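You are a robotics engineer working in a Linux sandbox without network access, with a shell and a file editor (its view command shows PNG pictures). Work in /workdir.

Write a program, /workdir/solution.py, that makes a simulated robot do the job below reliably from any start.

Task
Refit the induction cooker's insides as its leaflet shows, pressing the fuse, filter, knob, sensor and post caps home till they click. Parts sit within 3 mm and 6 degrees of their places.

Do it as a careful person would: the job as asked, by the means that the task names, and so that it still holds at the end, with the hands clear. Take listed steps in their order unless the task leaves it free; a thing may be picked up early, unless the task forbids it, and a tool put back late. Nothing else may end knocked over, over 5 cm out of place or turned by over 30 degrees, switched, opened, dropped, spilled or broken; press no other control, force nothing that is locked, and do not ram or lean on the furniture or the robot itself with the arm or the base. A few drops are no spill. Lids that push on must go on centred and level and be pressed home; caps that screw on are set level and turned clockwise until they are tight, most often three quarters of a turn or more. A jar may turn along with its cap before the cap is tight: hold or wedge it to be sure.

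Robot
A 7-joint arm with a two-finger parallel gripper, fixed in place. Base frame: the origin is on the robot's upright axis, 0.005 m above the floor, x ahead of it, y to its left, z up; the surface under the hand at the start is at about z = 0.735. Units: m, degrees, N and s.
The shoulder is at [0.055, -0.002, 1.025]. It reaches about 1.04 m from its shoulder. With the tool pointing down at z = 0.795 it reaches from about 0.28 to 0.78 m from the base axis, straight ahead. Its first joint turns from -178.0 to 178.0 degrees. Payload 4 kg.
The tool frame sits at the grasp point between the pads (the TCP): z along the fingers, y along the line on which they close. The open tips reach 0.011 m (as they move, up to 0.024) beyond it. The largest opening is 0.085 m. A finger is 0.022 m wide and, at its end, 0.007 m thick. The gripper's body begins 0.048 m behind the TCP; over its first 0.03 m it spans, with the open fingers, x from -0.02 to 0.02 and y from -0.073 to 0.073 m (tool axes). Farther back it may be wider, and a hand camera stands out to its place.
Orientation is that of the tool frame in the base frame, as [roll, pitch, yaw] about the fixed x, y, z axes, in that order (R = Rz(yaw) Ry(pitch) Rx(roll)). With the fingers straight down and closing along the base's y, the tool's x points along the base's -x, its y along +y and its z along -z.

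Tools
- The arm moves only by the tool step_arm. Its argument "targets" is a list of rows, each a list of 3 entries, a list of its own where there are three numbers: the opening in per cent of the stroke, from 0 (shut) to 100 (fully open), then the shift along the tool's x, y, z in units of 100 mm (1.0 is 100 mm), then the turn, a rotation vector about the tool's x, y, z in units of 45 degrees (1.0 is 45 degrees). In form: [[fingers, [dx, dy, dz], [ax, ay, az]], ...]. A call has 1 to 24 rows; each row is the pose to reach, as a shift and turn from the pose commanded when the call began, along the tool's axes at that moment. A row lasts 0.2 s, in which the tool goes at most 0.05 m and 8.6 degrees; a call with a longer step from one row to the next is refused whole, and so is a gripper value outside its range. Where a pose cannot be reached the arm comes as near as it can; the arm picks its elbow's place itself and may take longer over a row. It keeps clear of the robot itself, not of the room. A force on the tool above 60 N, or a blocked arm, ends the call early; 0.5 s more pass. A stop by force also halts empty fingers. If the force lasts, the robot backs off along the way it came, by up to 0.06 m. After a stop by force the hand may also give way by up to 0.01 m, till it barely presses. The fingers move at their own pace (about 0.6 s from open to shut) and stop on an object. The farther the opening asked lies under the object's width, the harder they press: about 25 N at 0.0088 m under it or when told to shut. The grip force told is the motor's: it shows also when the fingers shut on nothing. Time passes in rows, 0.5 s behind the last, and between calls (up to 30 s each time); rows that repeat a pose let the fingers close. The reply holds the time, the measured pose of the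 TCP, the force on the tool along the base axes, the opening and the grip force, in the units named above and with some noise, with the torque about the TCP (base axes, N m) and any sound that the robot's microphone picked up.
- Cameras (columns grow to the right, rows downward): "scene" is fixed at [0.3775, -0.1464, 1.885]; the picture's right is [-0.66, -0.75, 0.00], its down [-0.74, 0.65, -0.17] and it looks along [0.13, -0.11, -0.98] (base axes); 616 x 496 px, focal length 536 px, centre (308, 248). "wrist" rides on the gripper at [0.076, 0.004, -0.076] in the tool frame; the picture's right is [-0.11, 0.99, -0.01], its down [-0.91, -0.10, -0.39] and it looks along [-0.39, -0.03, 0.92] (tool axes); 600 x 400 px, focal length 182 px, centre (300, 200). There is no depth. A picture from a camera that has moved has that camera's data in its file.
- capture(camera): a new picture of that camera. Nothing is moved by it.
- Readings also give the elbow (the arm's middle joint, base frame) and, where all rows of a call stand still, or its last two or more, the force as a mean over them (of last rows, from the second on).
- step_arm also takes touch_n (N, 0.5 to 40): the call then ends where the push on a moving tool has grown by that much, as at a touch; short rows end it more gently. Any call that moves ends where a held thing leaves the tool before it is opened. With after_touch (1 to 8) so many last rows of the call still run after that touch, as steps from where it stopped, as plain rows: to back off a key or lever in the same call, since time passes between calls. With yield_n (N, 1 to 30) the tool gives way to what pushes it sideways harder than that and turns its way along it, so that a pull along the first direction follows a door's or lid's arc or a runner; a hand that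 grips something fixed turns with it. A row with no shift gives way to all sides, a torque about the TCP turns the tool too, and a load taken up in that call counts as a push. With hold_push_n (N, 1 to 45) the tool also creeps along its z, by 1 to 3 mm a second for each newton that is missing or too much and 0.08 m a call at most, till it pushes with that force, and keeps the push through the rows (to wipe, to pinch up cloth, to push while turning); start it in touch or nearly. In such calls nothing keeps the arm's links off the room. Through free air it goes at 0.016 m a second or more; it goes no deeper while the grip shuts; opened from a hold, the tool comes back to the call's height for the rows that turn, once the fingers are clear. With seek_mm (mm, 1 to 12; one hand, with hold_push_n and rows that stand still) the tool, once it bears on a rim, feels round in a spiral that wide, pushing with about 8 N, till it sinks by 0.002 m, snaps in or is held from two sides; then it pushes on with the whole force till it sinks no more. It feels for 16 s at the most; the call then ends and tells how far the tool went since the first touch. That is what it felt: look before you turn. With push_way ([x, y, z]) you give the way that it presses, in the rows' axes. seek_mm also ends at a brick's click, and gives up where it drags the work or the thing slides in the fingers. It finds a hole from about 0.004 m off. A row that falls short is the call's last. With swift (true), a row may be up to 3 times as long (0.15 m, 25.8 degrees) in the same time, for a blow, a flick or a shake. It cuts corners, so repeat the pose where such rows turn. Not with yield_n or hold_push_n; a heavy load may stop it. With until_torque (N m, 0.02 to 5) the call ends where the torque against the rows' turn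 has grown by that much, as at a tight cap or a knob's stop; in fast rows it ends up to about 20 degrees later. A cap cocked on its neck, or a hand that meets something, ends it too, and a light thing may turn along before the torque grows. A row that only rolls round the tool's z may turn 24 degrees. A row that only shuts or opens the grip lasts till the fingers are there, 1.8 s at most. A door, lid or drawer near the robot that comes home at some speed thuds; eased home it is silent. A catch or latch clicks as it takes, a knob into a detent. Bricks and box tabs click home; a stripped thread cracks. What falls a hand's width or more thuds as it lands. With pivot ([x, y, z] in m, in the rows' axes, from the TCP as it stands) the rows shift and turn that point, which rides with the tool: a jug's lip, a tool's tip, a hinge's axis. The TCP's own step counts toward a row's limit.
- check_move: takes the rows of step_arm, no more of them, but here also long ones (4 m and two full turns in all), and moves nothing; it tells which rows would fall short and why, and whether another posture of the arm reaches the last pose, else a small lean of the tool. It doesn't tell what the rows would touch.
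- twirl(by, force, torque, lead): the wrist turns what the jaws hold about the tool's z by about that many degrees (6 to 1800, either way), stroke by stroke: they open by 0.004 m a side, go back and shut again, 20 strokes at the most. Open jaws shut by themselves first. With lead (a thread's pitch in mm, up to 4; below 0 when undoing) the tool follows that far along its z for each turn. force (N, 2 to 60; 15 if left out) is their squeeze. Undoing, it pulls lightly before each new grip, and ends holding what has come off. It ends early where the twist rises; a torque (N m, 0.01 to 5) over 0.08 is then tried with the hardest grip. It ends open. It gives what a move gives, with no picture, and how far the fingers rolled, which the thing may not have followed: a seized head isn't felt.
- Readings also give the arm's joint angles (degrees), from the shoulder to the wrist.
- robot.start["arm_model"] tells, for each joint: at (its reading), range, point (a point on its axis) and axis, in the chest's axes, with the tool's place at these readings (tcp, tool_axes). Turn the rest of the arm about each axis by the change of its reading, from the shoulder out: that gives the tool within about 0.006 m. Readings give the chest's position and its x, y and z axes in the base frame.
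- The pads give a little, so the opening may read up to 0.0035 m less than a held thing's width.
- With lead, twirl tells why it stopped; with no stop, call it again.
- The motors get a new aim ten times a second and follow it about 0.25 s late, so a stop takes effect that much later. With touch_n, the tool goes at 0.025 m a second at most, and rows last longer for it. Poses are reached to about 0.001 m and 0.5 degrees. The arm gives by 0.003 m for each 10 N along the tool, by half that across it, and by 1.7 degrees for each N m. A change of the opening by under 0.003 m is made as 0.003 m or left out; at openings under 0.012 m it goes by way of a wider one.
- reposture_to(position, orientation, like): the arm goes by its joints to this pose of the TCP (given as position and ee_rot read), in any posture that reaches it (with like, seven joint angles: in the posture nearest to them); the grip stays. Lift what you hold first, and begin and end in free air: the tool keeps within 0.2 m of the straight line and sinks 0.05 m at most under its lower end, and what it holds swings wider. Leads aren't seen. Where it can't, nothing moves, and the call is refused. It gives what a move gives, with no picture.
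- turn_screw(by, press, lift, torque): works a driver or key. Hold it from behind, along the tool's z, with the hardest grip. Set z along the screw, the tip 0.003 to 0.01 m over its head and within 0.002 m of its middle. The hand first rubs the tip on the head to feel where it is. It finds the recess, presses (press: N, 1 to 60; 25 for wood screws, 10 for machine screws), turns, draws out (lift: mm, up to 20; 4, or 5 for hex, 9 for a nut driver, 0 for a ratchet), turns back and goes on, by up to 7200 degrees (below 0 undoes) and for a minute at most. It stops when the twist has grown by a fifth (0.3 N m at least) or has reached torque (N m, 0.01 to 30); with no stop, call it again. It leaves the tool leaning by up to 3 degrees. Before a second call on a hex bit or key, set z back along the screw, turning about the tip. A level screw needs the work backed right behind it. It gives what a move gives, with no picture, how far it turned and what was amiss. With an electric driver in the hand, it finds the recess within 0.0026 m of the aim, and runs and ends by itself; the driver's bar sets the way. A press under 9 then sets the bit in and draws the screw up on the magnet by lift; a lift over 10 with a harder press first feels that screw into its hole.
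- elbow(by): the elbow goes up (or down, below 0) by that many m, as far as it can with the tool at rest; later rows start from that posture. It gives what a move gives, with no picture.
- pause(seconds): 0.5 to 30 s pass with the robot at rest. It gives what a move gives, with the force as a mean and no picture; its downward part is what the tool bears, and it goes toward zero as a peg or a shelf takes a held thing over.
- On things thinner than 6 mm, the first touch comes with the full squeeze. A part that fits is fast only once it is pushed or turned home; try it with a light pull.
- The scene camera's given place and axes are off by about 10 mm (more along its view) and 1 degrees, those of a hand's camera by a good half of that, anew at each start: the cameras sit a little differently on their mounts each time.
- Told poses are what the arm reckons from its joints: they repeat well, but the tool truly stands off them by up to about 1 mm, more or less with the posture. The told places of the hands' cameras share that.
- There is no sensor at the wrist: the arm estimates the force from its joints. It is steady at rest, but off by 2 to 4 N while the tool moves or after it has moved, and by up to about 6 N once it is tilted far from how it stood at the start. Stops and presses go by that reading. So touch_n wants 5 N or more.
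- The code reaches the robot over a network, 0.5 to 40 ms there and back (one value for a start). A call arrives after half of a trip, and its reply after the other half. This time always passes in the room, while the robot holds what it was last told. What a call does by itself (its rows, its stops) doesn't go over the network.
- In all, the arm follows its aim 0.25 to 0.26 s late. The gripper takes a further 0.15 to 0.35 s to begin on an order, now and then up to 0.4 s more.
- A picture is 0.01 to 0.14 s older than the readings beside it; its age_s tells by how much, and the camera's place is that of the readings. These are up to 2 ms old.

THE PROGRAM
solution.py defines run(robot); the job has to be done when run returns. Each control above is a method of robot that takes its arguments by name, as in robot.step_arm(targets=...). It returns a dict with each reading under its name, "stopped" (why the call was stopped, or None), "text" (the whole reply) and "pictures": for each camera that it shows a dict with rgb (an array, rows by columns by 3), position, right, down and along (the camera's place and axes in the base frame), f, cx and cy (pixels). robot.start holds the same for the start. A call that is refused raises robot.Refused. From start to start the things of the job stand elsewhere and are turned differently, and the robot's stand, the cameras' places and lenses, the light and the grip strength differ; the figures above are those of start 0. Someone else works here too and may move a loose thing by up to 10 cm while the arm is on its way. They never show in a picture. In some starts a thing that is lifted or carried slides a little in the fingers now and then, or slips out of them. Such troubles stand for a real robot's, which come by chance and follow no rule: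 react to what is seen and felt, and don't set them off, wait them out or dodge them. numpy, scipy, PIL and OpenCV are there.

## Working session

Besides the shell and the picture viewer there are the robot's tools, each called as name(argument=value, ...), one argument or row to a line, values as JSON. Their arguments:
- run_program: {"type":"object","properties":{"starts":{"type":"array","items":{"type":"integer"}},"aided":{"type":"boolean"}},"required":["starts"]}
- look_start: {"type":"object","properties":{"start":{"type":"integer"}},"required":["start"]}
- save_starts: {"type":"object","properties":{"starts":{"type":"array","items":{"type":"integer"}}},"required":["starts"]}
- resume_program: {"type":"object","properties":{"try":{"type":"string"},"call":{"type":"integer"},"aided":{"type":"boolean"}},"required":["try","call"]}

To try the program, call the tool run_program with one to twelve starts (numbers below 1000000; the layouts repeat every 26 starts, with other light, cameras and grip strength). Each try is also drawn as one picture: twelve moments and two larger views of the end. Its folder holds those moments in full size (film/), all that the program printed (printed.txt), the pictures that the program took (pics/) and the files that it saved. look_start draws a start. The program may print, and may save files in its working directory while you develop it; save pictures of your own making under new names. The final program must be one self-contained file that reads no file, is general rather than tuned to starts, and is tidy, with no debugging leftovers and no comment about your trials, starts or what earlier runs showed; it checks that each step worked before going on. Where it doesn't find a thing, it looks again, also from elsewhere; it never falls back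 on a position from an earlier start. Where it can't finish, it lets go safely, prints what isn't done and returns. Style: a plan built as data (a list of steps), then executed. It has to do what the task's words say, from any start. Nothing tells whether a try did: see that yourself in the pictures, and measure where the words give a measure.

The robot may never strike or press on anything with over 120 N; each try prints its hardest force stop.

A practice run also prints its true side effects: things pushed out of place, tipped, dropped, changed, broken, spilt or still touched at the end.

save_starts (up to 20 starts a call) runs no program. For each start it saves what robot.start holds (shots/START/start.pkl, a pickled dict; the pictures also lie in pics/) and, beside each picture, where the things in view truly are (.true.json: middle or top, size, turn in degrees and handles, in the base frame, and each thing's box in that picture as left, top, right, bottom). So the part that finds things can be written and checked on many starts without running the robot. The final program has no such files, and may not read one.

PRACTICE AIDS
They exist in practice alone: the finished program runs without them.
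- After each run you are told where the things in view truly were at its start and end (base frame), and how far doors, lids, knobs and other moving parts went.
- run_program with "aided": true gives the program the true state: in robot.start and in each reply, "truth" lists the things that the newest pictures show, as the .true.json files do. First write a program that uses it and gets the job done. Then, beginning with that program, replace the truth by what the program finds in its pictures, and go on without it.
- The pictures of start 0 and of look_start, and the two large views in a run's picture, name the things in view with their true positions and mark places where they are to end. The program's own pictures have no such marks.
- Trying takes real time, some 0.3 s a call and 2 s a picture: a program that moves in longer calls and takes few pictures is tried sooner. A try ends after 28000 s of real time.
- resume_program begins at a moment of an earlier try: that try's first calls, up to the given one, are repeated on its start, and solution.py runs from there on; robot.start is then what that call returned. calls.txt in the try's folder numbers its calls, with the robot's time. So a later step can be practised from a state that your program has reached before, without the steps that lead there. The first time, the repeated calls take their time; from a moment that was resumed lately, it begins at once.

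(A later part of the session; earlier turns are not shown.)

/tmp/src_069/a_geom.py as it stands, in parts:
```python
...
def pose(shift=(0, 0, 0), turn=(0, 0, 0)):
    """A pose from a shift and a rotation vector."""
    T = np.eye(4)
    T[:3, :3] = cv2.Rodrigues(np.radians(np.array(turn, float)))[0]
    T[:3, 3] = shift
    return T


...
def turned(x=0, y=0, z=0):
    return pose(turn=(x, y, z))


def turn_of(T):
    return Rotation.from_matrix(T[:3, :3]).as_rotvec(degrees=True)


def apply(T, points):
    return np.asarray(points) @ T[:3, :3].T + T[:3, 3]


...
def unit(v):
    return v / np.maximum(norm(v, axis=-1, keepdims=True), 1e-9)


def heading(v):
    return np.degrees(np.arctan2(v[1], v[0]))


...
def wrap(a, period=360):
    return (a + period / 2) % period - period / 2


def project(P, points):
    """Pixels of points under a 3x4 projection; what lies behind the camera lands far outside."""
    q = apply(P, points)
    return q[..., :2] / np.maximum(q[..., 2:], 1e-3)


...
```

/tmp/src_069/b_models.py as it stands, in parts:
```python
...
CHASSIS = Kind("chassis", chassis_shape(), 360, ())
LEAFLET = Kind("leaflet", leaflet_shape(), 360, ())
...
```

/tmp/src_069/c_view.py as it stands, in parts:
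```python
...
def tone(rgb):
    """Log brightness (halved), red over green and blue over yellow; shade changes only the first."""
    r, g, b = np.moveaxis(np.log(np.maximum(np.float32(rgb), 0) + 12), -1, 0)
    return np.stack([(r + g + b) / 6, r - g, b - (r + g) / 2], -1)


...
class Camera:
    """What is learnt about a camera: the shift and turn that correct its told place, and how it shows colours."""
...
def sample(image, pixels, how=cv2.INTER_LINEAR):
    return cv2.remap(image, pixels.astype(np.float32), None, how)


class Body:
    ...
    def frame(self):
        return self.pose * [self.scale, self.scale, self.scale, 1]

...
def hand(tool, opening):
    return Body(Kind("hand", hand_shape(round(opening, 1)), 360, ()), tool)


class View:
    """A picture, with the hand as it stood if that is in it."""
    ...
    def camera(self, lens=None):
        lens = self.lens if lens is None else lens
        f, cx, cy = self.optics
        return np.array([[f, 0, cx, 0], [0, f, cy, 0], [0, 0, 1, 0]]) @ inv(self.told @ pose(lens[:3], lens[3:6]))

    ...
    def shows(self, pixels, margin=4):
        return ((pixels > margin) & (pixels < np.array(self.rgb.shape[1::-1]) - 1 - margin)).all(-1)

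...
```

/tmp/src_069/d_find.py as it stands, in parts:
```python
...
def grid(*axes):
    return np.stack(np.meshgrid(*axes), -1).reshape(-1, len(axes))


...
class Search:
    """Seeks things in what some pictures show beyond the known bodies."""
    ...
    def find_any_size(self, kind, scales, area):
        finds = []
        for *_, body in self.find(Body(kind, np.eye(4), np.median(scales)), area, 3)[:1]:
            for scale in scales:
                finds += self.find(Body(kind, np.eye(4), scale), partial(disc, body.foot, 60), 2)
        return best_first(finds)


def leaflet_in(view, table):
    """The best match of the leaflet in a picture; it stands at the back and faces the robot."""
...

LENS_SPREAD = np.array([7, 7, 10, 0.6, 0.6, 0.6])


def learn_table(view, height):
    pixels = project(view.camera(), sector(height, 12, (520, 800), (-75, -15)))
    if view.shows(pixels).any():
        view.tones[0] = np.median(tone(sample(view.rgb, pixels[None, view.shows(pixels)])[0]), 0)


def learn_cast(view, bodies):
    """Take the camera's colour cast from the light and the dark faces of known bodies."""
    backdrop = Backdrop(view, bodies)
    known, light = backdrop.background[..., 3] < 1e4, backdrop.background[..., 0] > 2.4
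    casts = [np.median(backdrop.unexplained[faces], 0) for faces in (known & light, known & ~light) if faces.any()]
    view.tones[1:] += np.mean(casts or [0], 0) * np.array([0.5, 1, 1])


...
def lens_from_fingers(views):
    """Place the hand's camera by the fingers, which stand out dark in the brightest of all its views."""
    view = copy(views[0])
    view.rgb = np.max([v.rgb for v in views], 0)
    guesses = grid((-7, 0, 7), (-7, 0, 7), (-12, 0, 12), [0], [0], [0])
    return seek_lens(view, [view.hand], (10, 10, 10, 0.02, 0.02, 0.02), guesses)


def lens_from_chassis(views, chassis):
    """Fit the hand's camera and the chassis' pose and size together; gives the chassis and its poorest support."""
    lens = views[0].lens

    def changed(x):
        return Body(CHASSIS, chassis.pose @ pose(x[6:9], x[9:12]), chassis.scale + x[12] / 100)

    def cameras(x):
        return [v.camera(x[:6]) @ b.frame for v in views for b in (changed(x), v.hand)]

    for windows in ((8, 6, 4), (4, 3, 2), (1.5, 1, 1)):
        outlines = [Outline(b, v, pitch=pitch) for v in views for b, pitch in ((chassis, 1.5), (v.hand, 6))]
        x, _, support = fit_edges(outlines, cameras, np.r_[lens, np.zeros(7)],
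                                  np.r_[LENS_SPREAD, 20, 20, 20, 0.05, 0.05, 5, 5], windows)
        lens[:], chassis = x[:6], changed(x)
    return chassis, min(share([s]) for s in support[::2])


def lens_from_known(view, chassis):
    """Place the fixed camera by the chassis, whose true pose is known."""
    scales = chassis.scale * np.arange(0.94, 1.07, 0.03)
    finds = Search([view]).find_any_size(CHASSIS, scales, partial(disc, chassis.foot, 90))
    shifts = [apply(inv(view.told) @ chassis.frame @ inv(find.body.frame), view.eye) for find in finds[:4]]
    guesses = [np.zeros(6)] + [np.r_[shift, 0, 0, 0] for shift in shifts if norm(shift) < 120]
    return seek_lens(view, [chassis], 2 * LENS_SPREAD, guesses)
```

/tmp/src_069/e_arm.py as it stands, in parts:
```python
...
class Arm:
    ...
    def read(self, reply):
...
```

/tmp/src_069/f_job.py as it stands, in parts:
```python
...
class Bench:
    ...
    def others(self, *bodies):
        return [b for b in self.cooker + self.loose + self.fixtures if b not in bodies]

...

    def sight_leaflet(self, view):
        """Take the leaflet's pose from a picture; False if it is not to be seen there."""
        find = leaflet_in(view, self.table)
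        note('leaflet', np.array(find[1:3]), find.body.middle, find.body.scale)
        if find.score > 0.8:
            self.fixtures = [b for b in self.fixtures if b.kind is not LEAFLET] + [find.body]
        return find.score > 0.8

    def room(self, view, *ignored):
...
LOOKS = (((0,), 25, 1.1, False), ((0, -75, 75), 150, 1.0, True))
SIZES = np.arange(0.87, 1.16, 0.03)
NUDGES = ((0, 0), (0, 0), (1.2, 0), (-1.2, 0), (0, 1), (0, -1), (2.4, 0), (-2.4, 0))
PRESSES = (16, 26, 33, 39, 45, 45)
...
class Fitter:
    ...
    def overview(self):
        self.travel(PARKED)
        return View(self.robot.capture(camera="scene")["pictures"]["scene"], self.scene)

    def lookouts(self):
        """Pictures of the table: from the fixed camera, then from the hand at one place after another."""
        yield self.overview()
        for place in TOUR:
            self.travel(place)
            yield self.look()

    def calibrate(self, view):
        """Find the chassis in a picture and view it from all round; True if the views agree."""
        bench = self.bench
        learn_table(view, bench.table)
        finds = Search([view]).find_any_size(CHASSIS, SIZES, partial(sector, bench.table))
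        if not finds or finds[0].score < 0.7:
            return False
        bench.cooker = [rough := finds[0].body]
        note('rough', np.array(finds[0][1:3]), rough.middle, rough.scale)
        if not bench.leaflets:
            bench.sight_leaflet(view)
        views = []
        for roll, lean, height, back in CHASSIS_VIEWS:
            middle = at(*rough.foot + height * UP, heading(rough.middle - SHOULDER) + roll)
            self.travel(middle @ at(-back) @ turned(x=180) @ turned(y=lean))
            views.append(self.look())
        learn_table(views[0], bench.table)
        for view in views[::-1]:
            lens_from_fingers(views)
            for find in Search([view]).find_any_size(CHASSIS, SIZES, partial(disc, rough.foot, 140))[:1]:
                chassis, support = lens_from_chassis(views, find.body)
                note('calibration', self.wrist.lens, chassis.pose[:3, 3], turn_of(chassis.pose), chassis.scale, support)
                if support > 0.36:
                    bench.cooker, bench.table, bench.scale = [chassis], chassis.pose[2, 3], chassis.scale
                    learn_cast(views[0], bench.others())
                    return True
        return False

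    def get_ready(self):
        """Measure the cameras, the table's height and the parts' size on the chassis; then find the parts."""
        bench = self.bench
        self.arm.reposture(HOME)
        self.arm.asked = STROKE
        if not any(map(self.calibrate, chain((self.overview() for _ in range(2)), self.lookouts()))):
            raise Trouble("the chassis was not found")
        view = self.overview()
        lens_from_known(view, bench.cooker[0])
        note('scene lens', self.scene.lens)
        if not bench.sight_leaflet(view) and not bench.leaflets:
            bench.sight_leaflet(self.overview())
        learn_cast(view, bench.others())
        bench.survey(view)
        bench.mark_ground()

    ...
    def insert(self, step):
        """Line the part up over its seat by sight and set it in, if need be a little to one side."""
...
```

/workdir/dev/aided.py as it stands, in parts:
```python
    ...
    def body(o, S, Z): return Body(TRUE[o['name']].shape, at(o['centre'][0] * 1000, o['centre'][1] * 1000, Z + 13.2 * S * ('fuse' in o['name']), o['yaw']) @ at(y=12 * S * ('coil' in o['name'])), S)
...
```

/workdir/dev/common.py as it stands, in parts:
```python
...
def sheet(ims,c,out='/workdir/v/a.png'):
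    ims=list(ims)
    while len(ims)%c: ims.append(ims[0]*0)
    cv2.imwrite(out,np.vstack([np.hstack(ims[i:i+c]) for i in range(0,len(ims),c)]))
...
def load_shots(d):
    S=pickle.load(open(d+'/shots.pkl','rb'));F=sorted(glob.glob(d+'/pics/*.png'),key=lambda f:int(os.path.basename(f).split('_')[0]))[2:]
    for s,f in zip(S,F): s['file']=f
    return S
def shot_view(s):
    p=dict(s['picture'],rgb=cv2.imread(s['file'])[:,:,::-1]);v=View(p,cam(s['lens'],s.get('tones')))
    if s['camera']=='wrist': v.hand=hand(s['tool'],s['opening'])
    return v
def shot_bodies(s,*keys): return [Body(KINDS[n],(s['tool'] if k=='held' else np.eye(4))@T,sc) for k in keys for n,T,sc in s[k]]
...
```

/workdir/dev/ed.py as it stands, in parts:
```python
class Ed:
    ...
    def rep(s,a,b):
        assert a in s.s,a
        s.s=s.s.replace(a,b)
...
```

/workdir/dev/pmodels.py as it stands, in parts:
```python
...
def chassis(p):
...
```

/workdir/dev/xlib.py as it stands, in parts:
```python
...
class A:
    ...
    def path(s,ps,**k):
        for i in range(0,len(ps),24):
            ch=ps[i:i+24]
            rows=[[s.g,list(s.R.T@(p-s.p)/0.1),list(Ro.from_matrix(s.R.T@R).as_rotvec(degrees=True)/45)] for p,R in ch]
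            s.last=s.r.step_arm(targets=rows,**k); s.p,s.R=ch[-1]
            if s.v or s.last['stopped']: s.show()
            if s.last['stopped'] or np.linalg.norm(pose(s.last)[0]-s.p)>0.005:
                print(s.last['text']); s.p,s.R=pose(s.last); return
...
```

```bash
cd /workdir; export OMP_NUM_THREADS=1; cat > /tmp/cal.py <<'E'
exec(open('/workdir/dev/common.py').read())
for d in sys.argv[1:]:
    S=load_shots(d); W=S[1:7]; camr=Camera()
    views=[View(dict(s['picture'],rgb=cv2.imread(s['file'])[:,:,::-1]),camr,hand(s['tool'],s['opening'])) for s in W]
    rough=shot_bodies(W[0],'cooker')[0]; true=shot_bodies(S[8],'cooker')[0]
    learn_table(views[0],740); lens_from_fingers(views); L=camr.lens.copy()
    def off(b): return '%d/%d/%.2f'%(norm((b.pose-true.pose)[:2,3]),wrap(heading(b.pose[:,0])-heading(true.pose[:,0])),b.scale-true.scale)
    out=[]
    for vs in [[v] for v in views]+[views[::2],[views[0],views[3]]]:
        t=time.time();camr.lens[:]=L
        f=Search(vs).find_any_size(CHASSIS,SIZES,partial(disc,rough.foot,140))[0]
        out.append(off(f.body)+('(%.0fs)'%(time.time()-t) if len(vs)>1 else ''))
    camr.lens[:]=L; t=time.time(); c,s=lens_from_chassis(views,rough)
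    print(d[-5:],*out,'| rough',off(rough),'->',off(c),'%.2f %.1fs'%(s,time.time()-t),flush=True)
E
python3 /tmp/cal.py runs/069_start40013 runs/069_start40099 runs/069_start40092 runs/069_start40056 runs/061_start19994 runs/062_start26059 runs/061_start20227 runs/061_start20200 runs/062_start26032 runs/061_start20119
```

```text
40013 2/0/-0.00 4/0/-0.00 25/-90/-0.06 8/-179/-0.00 25/-89/-0.06 3/179/0.03 4/0/0.18(11s) 4/0/0.09(7s) | rough 9/0/-0.00 -> 0/0/-0.00 0.68 0.7s
40099 1/0/0.03 47/-89/-0.06 13/-179/0.03 1/0/0.03 9/-179/0.03 45/90/-0.06 4/0/0.12(12s) 1/0/0.03(8s) | rough 32/0/0.06 -> 30/0/0.00 0.22 0.9s
40092 2/0/-0.03 5/-1/-0.06 2/-1/-0.06 68/-179/-0.03 1/0/-0.03 1/-179/-0.03 1/0/-0.06(14s) 0/0/0.00(9s) | rough 10/0/0.00 -> 0/0/-0.00 0.68 0.9s
40056 1/0/0.04 25/0/-0.05 2/0/0.04 2/-1/0.04 3/0/0.04 2/0/0.04 6/0/0.16(14s) 0/0/-0.05(10s) | rough 42/0/0.04 -> 47/0/0.05 0.07 0.9s
19994 1/0/0.00 42/-89/-0.09 47/-89/-0.18 0/0/-0.03 39/-89/-0.06 4/179/-0.03 1/0/0.00(16s) 0/0/-0.03(10s) | rough 16/0/0.00 -> 3/0/-0.00 0.42 1.0s
26059 1/0/0.03 15/-179/0.09 2/0/0.03 2/0/0.03 1/0/0.03 15/176/0.06 4/0/0.12(14s) 5/0/0.12(10s) | rough 21/0/-0.00 -> 30/0/0.00 0.19 0.9s
20227 1/0/0.00 4/0/0.00 10/0/0.06 2/0/0.00 8/0/0.06 4/-179/0.03 1/0/0.09(14s) 5/0/0.09(9s) | rough 9/0/0.03 -> 0/0/0.00 0.42 0.8s
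20200 2/0/0.01 8/-1/0.10 2/0/0.07 7/179/0.07 17/-179/0.07 23/-179/0.13 2/0/0.10(14s) 3/0/0.07(8s) | rough 18/0/0.01 -> 10/0/0.00 0.29 0.9s
26032 3/0/-0.01 5/-2/-0.10 4/-1/-0.01 0/0/-0.04 6/-1/-0.01 20/0/-0.04 2/0/0.02(13s) 1/0/-0.01(9s) | rough 24/0/0.02 -> 23/0/0.04 0.11 0.9s
20119 0/0/-0.01 11/-177/0.02 1/0/-0.01 1/0/-0.01 3/0/-0.04 6/179/0.02 2/0/0.08(14s) 1/0/0.05(10s) | rough 29/0/-0.01 -> 33/0/0.00 0.15 1.0s
```

```bash
cd /workdir; export OMP_NUM_THREADS=1; python3 - <<'E'
import sys; sys.path.insert(0,'dev')
from ed import Ed
with Ed('src/d_find.py') as e:
    e.rep("for windows in ((8, 6, 4), (4, 3, 2), (1.5, 1, 1)):","for windows in ((8, 6, 4), (5, 4, 3), (3, 2, 2), (1.5, 1, 1)):")
    e.rep('''def lens_from_known(view, chassis):''','''def measure_chassis(views, area):
    """The chassis on which the hand's views agree best, and its support; the hand's camera is placed to suit it."""
    best = None, 0, views[0].lens.copy()
    for view in views:
        if best[1] < 0.5:
            lens_from_fingers(views)
            for find in Search([view]).find_any_size(CHASSIS, SIZES, area)[:1]:
                trial = *lens_from_chassis(views, find.body), view.lens.copy()
                note('calibration', view.lens, trial[0].pose[:3, 3], turn_of(trial[0].pose), trial[0].scale, trial[1])
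                best = trial if trial[1] > best[1] else best
    chassis, support, views[0].lens[:] = best
    return chassis, support


def lens_from_known(view, chassis):''')
    e.rep('''LENS_SPREAD = np.array([7, 7, 10, 0.6, 0.6, 0.6])
''','''LENS_SPREAD = np.array([7, 7, 10, 0.6, 0.6, 0.6])
SIZES = np.arange(0.87, 1.16, 0.03)
''')
with Ed('src/f_job.py') as e:
    e.rep("SIZES = np.arange(0.87, 1.16, 0.03)\n","")
s=open('src/f_job.py').read()
a=s.index("        for view in views[::-1]:\n            lens_from_fingers"); b=s.index("    def get_ready")
s=s[:a]+'''        chassis, support = measure_chassis(views, partial(disc, rough.foot, 140))
        if support < 0.35:
            return False
        bench.cooker, bench.table, bench.scale = [chassis], chassis.pose[2, 3], chassis.scale
        learn_cast(views[0], bench.others())
        return True

'''+s[b:]
open('src/f_job.py','w').write(s)
E
cat > /tmp/cal2.py <<'E'
exec(open('/workdir/dev/common.py').read())
N=[0]
def note(*a): N[0]+=1
ds={}
for d in sorted(glob.glob('runs/0[3-6]*_start*')):
    if os.path.exists(d+'/shots.pkl') and ' rough ' in open(d+'/log.txt').readline(): ds[int(d.split('start')[1])]=d
for n,d in sorted(ds.items(),reverse=True):
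    S=load_shots(d); k=max(i for i,s in enumerate(S) if s['camera']=='scene' and not s['loose'] and i<40)
    W=S[k-6:k]; camr=Camera()
    if len(S)<=k+1 or k<6: continue
    views=[View(dict(s['picture'],rgb=cv2.imread(s['file'])[:,:,::-1]),camr,hand(s['tool'],s['opening'])) for s in W]
    rough=shot_bodies(W[0],'cooker')[0]; true=shot_bodies(S[k+1],'cooker')[0]
    learn_table(views[0],740); N[0]=0
    c,s=measure_chassis(views,partial(disc,rough.foot,140))
    print(n,N[0],'%.2f'%s,'%.2f'%norm(c.corners-true.corners,axis=1).max(),'%.2f'%abs(camr.lens-S[k+1]['lens']).max(),flush=True)
E
timeout 570 python3 /tmp/cal2.py > /tmp/cal2.txt; wc -l /tmp/cal2.txt; sort -k3 -n /tmp/cal2.txt | head -8; echo; sort -k4 -n -r /tmp/cal2.txt | head -6;  echo; sort -k2 -n -r /tmp/cal2.txt | head -6
```

```text
69 /tmp/cal2.txt
20227 6 0.42 0.00 0.00
26032 6 0.42 0.01 0.00
20284 6 0.43 0.02 0.01
26195 6 0.46 0.00 0.00
51 6 0.46 0.01 0.01
70 6 0.46 0.01 0.01
26059 6 0.47 0.01 0.00
40005 6 0.47 0.00 0.00

20173 1 0.69 2.83 0.07
56 1 0.63 0.06 0.04
75 1 0.51 0.02 0.00
65 1 0.58 0.02 0.01
40018 2 0.55 0.02 0.01
20284 6 0.43 0.02 0.01

73 6 0.49 0.00 0.00
70 6 0.46 0.01 0.01
51 6 0.46 0.01 0.01
40005 6 0.47 0.00 0.00
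26195 6 0.46 0.00 0.00
26059 6 0.47 0.01 0.00
```

```bash
cd /workdir; export OMP_NUM_THREADS=1; grep -E " (calibration|rough) " runs/06[12]_start20173/log.txt | tr -s ' '; grep -m3 " cooker " runs/062_start20173/log.txt; python3 - <<'E'
import sys; sys.path.insert(0,'dev')
from ed import Ed
with Ed('src/f_job.py') as e:
    e.rep('''    def calibrate(self, view):
        """Find the chassis in a picture and view it from all round; True if the views agree."""''','''    def calibrate(self, view, least):
        """Find the chassis in a picture and view it from all round; True if each view gives it this much support."""''')
    e.rep("        if support < 0.35:\n            return False","        if support < least:\n            return False")
    e.rep('''        if not any(map(self.calibrate, chain((self.overview() for _ in range(2)), self.lookouts()))):
''','''        views = chain((self.overview() for _ in range(2)), self.lookouts())
        if not any(self.calibrate(view, 0.35 if tries < 2 else 0.28) for tries, view in enumerate(views)):
''')
E
cat > /tmp/end.txt <<'E'
40056: C 376 -448 774 -127; P 445 -499 772 -127; H 487 -469 773 54; F 381 -384 761 -37; D 284 -379 768 -127; I 374 -445 799 -127; S 454 -398 776; S 350 -536 776; S 313 -400 776; M 316 -470 764 -127; K 258 -415 775; N 384 -453 808; G 454 -398 802; G 313 -400 802; G 350 -536 802
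40099: C 351 -427 774 -144; P 402 -498 772 -144; H 452 -482 773 36; F 374 -367 761 126; D 281 -334 768 -144; I 348 -424 799 -144; S 303 -362 776; S 440 -402 776; S 300 -506 776; U 346 -519 771 36; M 286 -432 764 36; K 245 -360 775; N 356 -435 809; G 440 -402 803; G 303 -363 803; G 300 -505 803
40013: C 501 -116 770 94; P 420 -122 768 94; H 408 -169 769 94; F 538 -165 758 -86; D 610 -109 764 94; I 505 -116 793 94; S 465 -37 772; S 476 -200 772; U 431 -67 766 -86; M 530 -63 761 94; K 607 -67 770; N 493 -117 802; G 577 -111 797; G 465 -37 797; G 476 -200 797
40092: C 476 -340 768 -131; P 547 -401 765 -131; H 596 -372 767 49; F 487 -270 754 49; D 381 -258 761 -131; I 474 -337 794 -131; S 442 -435 770; S 411 -283 770; U 494 -437 763 49; M 409 -360 757 49; K 349 -294 768; N 484 -346 805; G 411 -283 799; G 441 -435 799; G 565 -292 799
26168: C 441 -421 763 -124; P 519 -474 761 -125; H 563 -439 762 -124; F 444 -352 749 145; D 338 -349 756 -124; I 438 -419 790 -124; S 369 -372 765; S 416 -518 765; U 470 -515 758 55; M 377 -448 753 56; K 311 -389 765; N 450 -427 801; G 417 -519 794; G 524 -363 794; G 370 -372 794
E
python3 dev/endcheck.py; sed -n 150,208p src/b_models.py
```

```text
runs/061_start20173/log.txt:[3 5] rough [0.83 0.59] [ 535.83 -462.08 772.41] 1.080
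runs/061_start20173/log.txt:[22 13] calibration [ 0.74 1.2 -1.06 0.08 0.03 0.27] [ 527.24 -429.9 739.32] [-0.13 0.37 41.41] 0.873 0.102
runs/061_start20173/log.txt:[22 18] calibration [ 0.94 1.04 -0.93 -0.05 -0.04 0.34] [ 529.71 -482.67 747.99] [-0.17 -0.82 40.51] 1.087 0.250
runs/061_start20173/log.txt:[22 22] calibration [ 0.74 1.12 -0.98 -0.02 0.02 0.27] [ 524.66 -474.66 748.42] [ 0.14 -0.16 40.92] 1.078 0.293
runs/061_start20173/log.txt:[22 27] calibration [ 0.83 1.11 -0.95 -0.02 0. 0.27] [ 524.69 -474.6 748.41] [ 0.17 0.14 -139.08] 1.078 0.693
runs/062_start20173/log.txt:[3 5] rough [0.83 0.59] [ 535.83 -462.09 772.41] 1.080
runs/062_start20173/log.txt:[22 13] calibration [ 0.8 1.18 -0.94 -0.03 0.01 0.23] [ 526.46 -476.71 748.65] [ 0.2 0.14 -139.04] 1.077 0.456
[48 41] cooker [-1.35  1.75  0.56] 0.019 0.671
[51 41] cooker [ 0.12 -0.2  -0.44] 0.011 0.715
[59 41] cooker [-0.18  0.52 -0.14] 0.034 0.714
40056 scale 0.980  worst 1.4 mm (coil)  worst turn 1.0  parts listed 14
40099 scale 0.994  worst 2.0 mm (display board)  worst turn 0.0  parts listed 15
40013 scale 0.930  worst 1.1 mm (post cap)  worst turn 0.0  parts listed 14
40092 scale 1.074  worst 1.3 mm (sleeve)  worst turn 0.0  parts listed 14
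26168 scale 1.070  worst 2.5 mm (knob)  worst turn 1.0  parts listed 14
def hand_shape(opening):
    y, z = opening / 2, fingertip(opening)
    swing = heading((y - 5.7, z + 33.3)) - 57.3
    root, inner, outer, drive = np.array([(13, -77.9), (y + 7.9, z - 44.5), (y + 25.8, z - 50.6), (30.6, -83.9)])
    knuckle = arc(*drive, 32.1, swing, swing, 1)[0]
    finger = (plate([(y, z), (y, z - 37.2), (y + 6.6, z - 37.2), (y + 6.6, z)], 11)
              + plate([(y + 6, z - 6.9), (y + 6, z - 40), (y + 13.4, z - 40), (y + 13.1, z - 6.9)], 7.5)
              + link(inner, outer, 7.5) + link(inner, root, 12.2) + link(root + 0.66 * (inner - root), root, 17)
              + link(outer, knuckle, 12) + link(drive, knuckle, 10, 8))
    palm = [box(0, 0, 60, 76, -90, -63, "black", 16), rod(0, 0, 42, -150, -90, "black", n=12),
            rod(0, 0, 50, -350, -150, "black", n=12)]
    cameras = [box(80, 0, 56, 56, -110, -52, "black"), box(55, 0, 60, 100, -200, -110, "black")]
    return Shape(finger + moved(at(yaw=180), *finger) + palm + cameras)


# ---------------------------------------------------------------- the job

# A grip: its middle, the lowest height for the fingertips, the direction they close in, the width they hold,
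# and the least lean of the hand (upright pads could jam between the fuse's end caps).
Grip = namedtuple("Grip", "x y z yaw width lean", defaults=[0])
# A kind of part looks the same after a turn by its period; round parts are tried at every ROUND degrees.
# Its doubt is how much better than others it has to match a picture: it may have look-alikes, or the table's colour.
Kind = namedtuple("Kind", "name shape period grips weight doubt", defaults=[1, 0])
ROUND = 15

CHASSIS = Kind("chassis", chassis_shape(), 360, ())
LEAFLET = Kind("leaflet", leaflet_shape(), 360, ())
CRADLE = Kind("fuse rest", cradle_shape(), 180, ())
LOADED_CRADLE = Kind("fuse on its rest", loaded_cradle_shape(), 180, ())
POWER_BOARD = Kind("power board", power_board_shape(), 360,
                   (Grip(12, 1, 7, 90, 52), Grip(12, 18, 8, 0, 30), Grip(12, -16, 14, 0, 30)), 3)
HEAT_SINK = Kind("heat sink", heat_sink_shape(), 180, (Grip(0, 0, 13, 90, 36), Grip(0, 0, 14.5, 0, 50)), doubt=-0.2)
FUSE = Kind("fuse", fuse_shape(), 180, (Grip(0, 0, -3.3, 90, 9.6, 18),))
FILTER = Kind("filter", filter_shape(), 180, (Grip(0, 0, 12, 90, 26), Grip(0, 0, 12, 0, 44)))
FAN = Kind("fan", fan_shape(), 90, (Grip(0, 0, 5, 90, 56),))
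DISPLAY = Kind("display board", display_board_shape(), 360, (Grip(-5, 0, 4.5, 90, 18), Grip(-8, 0, 6.5, 0, 42)))
KNOB = Kind("knob", knob_shape(), ROUND, (Grip(0, 0, 3, 90, 25.6),))
SLEEVE = Kind("sleeve", sleeve_shape(), ROUND, (Grip(0, 0, 12, 90, 16),))
COIL = Kind("coil", coil_shape(), 360, tuple(Grip(0, 0, 9.8, yaw, 32) for yaw in range(0, 180, ROUND)), 8)
SENSOR = Kind("heat sensor", sensor_shape(), ROUND, (Grip(0, 0, 9.7, 90, 22),), doubt=0.1)
CAP = Kind("post cap", cap_shape(), ROUND, (Grip(0, 0, 3, 90, 16.6),))

# A step: the part, what it goes on, its seat there, the height above the seat at which they meet, and how it is
# made to click: not at all, pressed from above once it is let go, or clipped in while it is still held.
Step = namedtuple("Step", "kind host seat entry click")
LAID, PRESSED, CLIPPED = range(3)
PLAN = [
    Step(POWER_BOARD, CHASSIS, at(0, 88, 14), 9, LAID),
    Step(HEAT_SINK, POWER_BOARD, at(-50, 16, 2), 12, LAID),
    Step(FUSE, POWER_BOARD, at(58, -16, 11.2), 5, CLIPPED),
    Step(FILTER, CHASSIS, at(55, -35, 8), 9, PRESSED),
    Step(FAN, CHASSIS, at(-55, -35, 8), 14, LAID),
    Step(DISPLAY, CHASSIS, at(0, -117, 14), 9, LAID),
    Step(KNOB, DISPLAY, at(45, 0, 9.1), 10, PRESSED),
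    *[Step(SLEEVE, CHASSIS, at(x, y, 18), 42, LAID) for x, y in POSTS],
    Step(COIL, CHASSIS, at(0, COIL_Y, 46), 14, LAID),
    Step(SENSOR, COIL, at(0, 0, 9.6), 8, PRESSED),
    *[Step(CAP, CHASSIS, at(x, y, 51), 9, PRESSED) for x, y in POSTS],
]
```

```bash
cd /workdir; export OMP_NUM_THREADS=1; cat > /tmp/lo.py <<'E'
exec(open('/workdir/dev/common.py').read())
R={}
for d in sorted(glob.glob('shots/4????')):
    st=pickle.load(open(d+'/start.pkl','rb')); v=View(st['pictures']['scene'],Camera())
    f=leaflet_in(v,738)
    P=apply(f.body.frame@turned(x=59),grid(np.arange(-200,200,1.5),np.arange(295,5,-1.5),[0])).reshape(194,-1,3)
    px=project(v.camera(),P)
    R[int(d[6:])]=(f.score,sample(v.rgb,px,cv2.INTER_CUBIC),v.shows(px).mean())
pickle.dump(R,open('/tmp/lo.pkl','wb'))
print(sorted((round(float(r[0]),2),n,round(float(r[2]),2)) for n,r in R.items())[:12])
E
timeout 570 python3 /tmp/lo.py
```

```text
[(0.65, 40048, 1.0), (0.69, 40056, 1.0), (0.8, 40014, 0.82), (0.87, 40047, 1.0), (0.9, 40082, 0.95), (0.9, 40099, 1.0), (0.91, 40025, 1.0), (0.95, 40071, 1.0), (0.95, 40084, 1.0), (0.98, 40011, 0.98), (0.99, 40078, 0.96), (1.0, 40063, 0.91)]
```

```bash
cd /workdir; export OMP_NUM_THREADS=1; cat > /tmp/lo2.py <<'E'
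exec(open('/workdir/dev/common.py').read())
R=pickle.load(open('/tmp/lo.pkl','rb'))
def feat(im):
    t=tone(cv2.GaussianBlur(im,(0,0),3)); t=t-cv2.GaussianBlur(t,(0,0),20); return unit((t[25:-8,8:-8]*(.5,1.5,1.5)).ravel())
F={n:feat(r[1]) for n,r in R.items() if r[2]>.97}
m=unit(np.mean(list(F.values()),0)); o=sorted((float(f@m),n) for n,f in F.items())
print(len(o),[(round(a,2),n) for a,n in o[:12]],o[len(o)//2])
sheet([cv2.resize(np.uint8(np.clip(R[n][1][:,:,::-1]*230/np.percentile(R[n][1],90),0,255)),None,fx=1.5,fy=1.5,interpolation=cv2.INTER_CUBIC) for a,n in o[:11]+o[-1:]],4)
E
python3 /tmp/lo2.py
```

```text
63 [(0.58, 40056), (0.65, 40048), (0.72, 40025), (0.77, 40047), (0.81, 40022), (0.82, 40032), (0.83, 40044), (0.84, 40071), (0.86, 40084), (0.87, 40073), (0.87, 40065), (0.87, 40043)] (0.9447453687337766, 40045)
```

View /workdir/v/a.png

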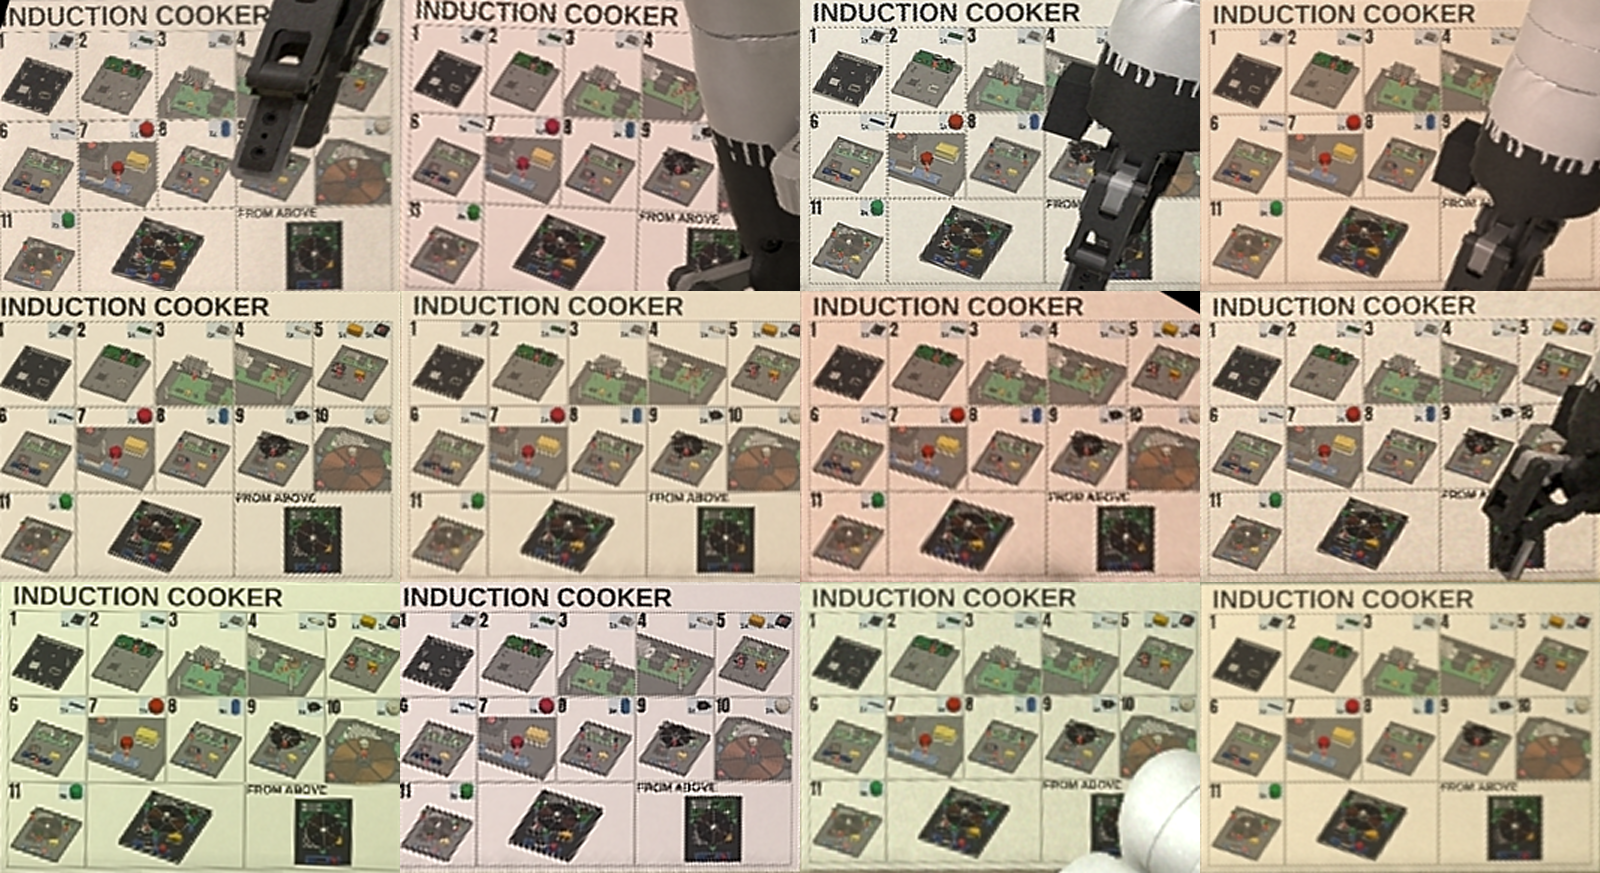

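```bash
cd /workdir; export OMP_NUM_THREADS=1; python3 - <<'E'
import sys; sys.path.insert(0,'dev')
from ed import Ed
with Ed('src/f_job.py') as e:
    e.rep('''        """Take the leaflet's pose from a picture; False if it is not to be seen there."""
''','''        """Take the leaflet's pose from a picture; a known pose gives way only to a clear sight of it."""
''')
    e.rep('''        if find.score > 0.8:
            self.fixtures = [b for b in self.fixtures if b.kind is not LEAFLET] + [find.body]
        return find.score > 0.8
''','''        if find.score > (0.85 if self.leaflets else 0.62):
            self.fixtures = [b for b in self.fixtures if b.kind is not LEAFLET] + [find.body]
''')
    e.rep('''        if not bench.sight_leaflet(view) and not bench.leaflets:
            bench.sight_leaflet(self.overview())
''','''        bench.sight_leaflet(view)
        for other in () if bench.leaflets else self.lookouts():
            bench.sight_leaflet(other)
''')
E
cat > /tmp/lw.py <<'E'
exec(open('/workdir/dev/common.py').read())
# false finds in wrist views?
for d in ('runs/069_start40099','runs/069_start40013','runs/063_start26168'):
    S=load_shots(d); ref=[b for b in shot_bodies(S[9],'fixtures') if b.kind is LEAFLET][0]; out=[]
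    for s in [s for s in S[8:] if s['camera']=='wrist'][::14]:
        f=leaflet_in(shot_view(s),s['table']); out.append('%.2f/%d'%(f.score,norm(f.body.middle-ref.middle)))
    print(d,*out)
E
python3 /tmp/lw.py
```

```text
runs/069_start40099 0.38/164 0.49/43 0.36/208 0.35/224 0.40/325 0.23/481 1.03/8 0.37/255 0.39/384 0.35/299 0.93/50 0.41/456 1.03/5 0.32/712
runs/069_start40013 0.45/516 0.53/369 1.09/8 0.28/275 0.44/482 0.37/237 0.41/311 0.42/522 0.67/396 0.48/522
runs/063_start26168 0.39/423 0.73/6 0.35/437 0.45/554 0.34/874 0.51/501 0.39/374 0.40/229 0.35/226 1.12/8 0.51/606 0.40/291 0.31/579
```

```bash
cd /workdir; export OMP_NUM_THREADS=1; python3 - <<'E'
import sys; sys.path.insert(0,'dev')
from ed import Ed
with Ed('src/f_job.py') as e:
    e.rep('''    def sight_leaflet(self, view):
        """Take the leaflet's pose from a picture; a known pose gives way only to a clear sight of it."""
''','''    def sight_leaflet(self, view, least=0.85):
        """Take the leaflet's pose from a picture that shows it well enough."""
''')
    e.rep("if find.score > (0.85 if self.leaflets else 0.62):","if find.score > least and not any(map(find.body.overlaps, self.cooker)):")
    e.rep('''        if not bench.leaflets:
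            bench.sight_leaflet(view)
''','''        if not bench.leaflets:
            bench.sight_leaflet(view, 0.65)
''')
    e.rep('''        for other in () if bench.leaflets else self.lookouts():
            bench.sight_leaflet(other)
''','''        if not bench.leaflets:
            for other in self.lookouts():
                bench.sight_leaflet(other)
''')
E
sh dev/final.sh; wc solution.py; grep -n -i -E "note\(|true_offset|truth|pickle|open\(|debug|trial[s ]|start [0-9]" solution.py; grep -n "#" solution.py | cut -c1-150
```

```text
unused ['run']
no such attr set() unused attr {'__init__', 'run'}
 1902 11549 92753 solution.py
921:    trials = []
923:        trials.append((fit_lens(view, bodies, spread, ((8, 6, 4, 3), (2, 1.5, 1))), tuple(view.lens)))
924:    support, view.lens[:] = max(trials)
961:                trial = *lens_from_chassis(views, find.body), view.lens.copy()
962:                best = trial if trial[1] > best[1] else best
1643:            trial = fit([part.posed(sunk @ part.pose)], [view], (0.01, 0.01, 2.5, 0.01, 3, 0.01), others, level)
25:# ---------------------------------------------------------------- poses
80:# ---------------------------------------------------------------- solid models
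173:# ---------------------------------------------------------------- the cooker's parts, at nominal size
335:# ---------------------------------------------------------------- the job
337:# A grip: its middle, the lowest height for the fingertips, the direction they close in, the width they hold,
338:# and the least lean of the hand (upright pads could jam between the fuse's end caps).
340:# A kind of part looks the same after a turn by its period; round parts are tried at every ROUND degrees.
341:# Its doubt is how much better than others it has to match a picture: it may have look-alikes, or the table's colour.
362:# A step: the part, what it goes on, its seat there, the height above the seat at which they meet, and how it is
363:# made to click: not at all, pressed from above once it is let go, or clipped in while it is still held.
381:# ---------------------------------------------------------------- pictures and edge fitting
593:# The stages of a fit, each with the windows (pixels) in which edges are sought.
617:# ---------------------------------------------------------------- finding things
891:# ---------------------------------------------------------------- calibration
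976:# ---------------------------------------------------------------- the arm
1139:# ---------------------------------------------------------------- what stands on the table
1141:# A hold: the tool's pose in the part's frame, the width it grips, the opening on the way there, and how awkward it is.
1182:            cost += abs(lean) + 100 * (kind is FUSE and lean < 0)  # a low camera would see the fuse end on
1205:        self.ground = None  # a line round all things as they first stood: within it there is table
1410:        yield [raised(T, 4) for T in upright]  # the fingertips may reach a little under a part that is turned over
1417:# ---------------------------------------------------------------- skills
1422:# Views of the chassis: the hand's roll, lean, height over the table and distance from the middle.
1425:# Close looks at a part: the hand's rolls, how far around it is sought, the score that it needs, and any way up or not.
1443:        self.upset = False  # the step's part has been touched, so it may lie anyhow
1444:        self.balked = False  # it would not click, so it is to be set in anew
1446:    # ---- moving
1502:    # ---- looking
1638:        if part.kind is COIL:  # its round hub may roll between the pads
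1650:        if norm(slide) < 2.5:  # one view cannot tell a slight shift downward from one along the pads
1657:    # ---- handling
1718:        for _ in range(3):  # the force reading is rough, so an early touch counts only if it recurs
1757:        arm.land(goal, seat[:3, 0])  # the end stops leave it little room lengthwise
1760:        arm.rock_out(raised(seat, 2), 10)  # a straight pull would draw the board off its pins
1787:                aside += droop / 8  # a fuse that rode on an end stop droops toward the end that has room
1900:    except Exception as trouble:  # whatever stops the job, the hand still has to let go and come away
```

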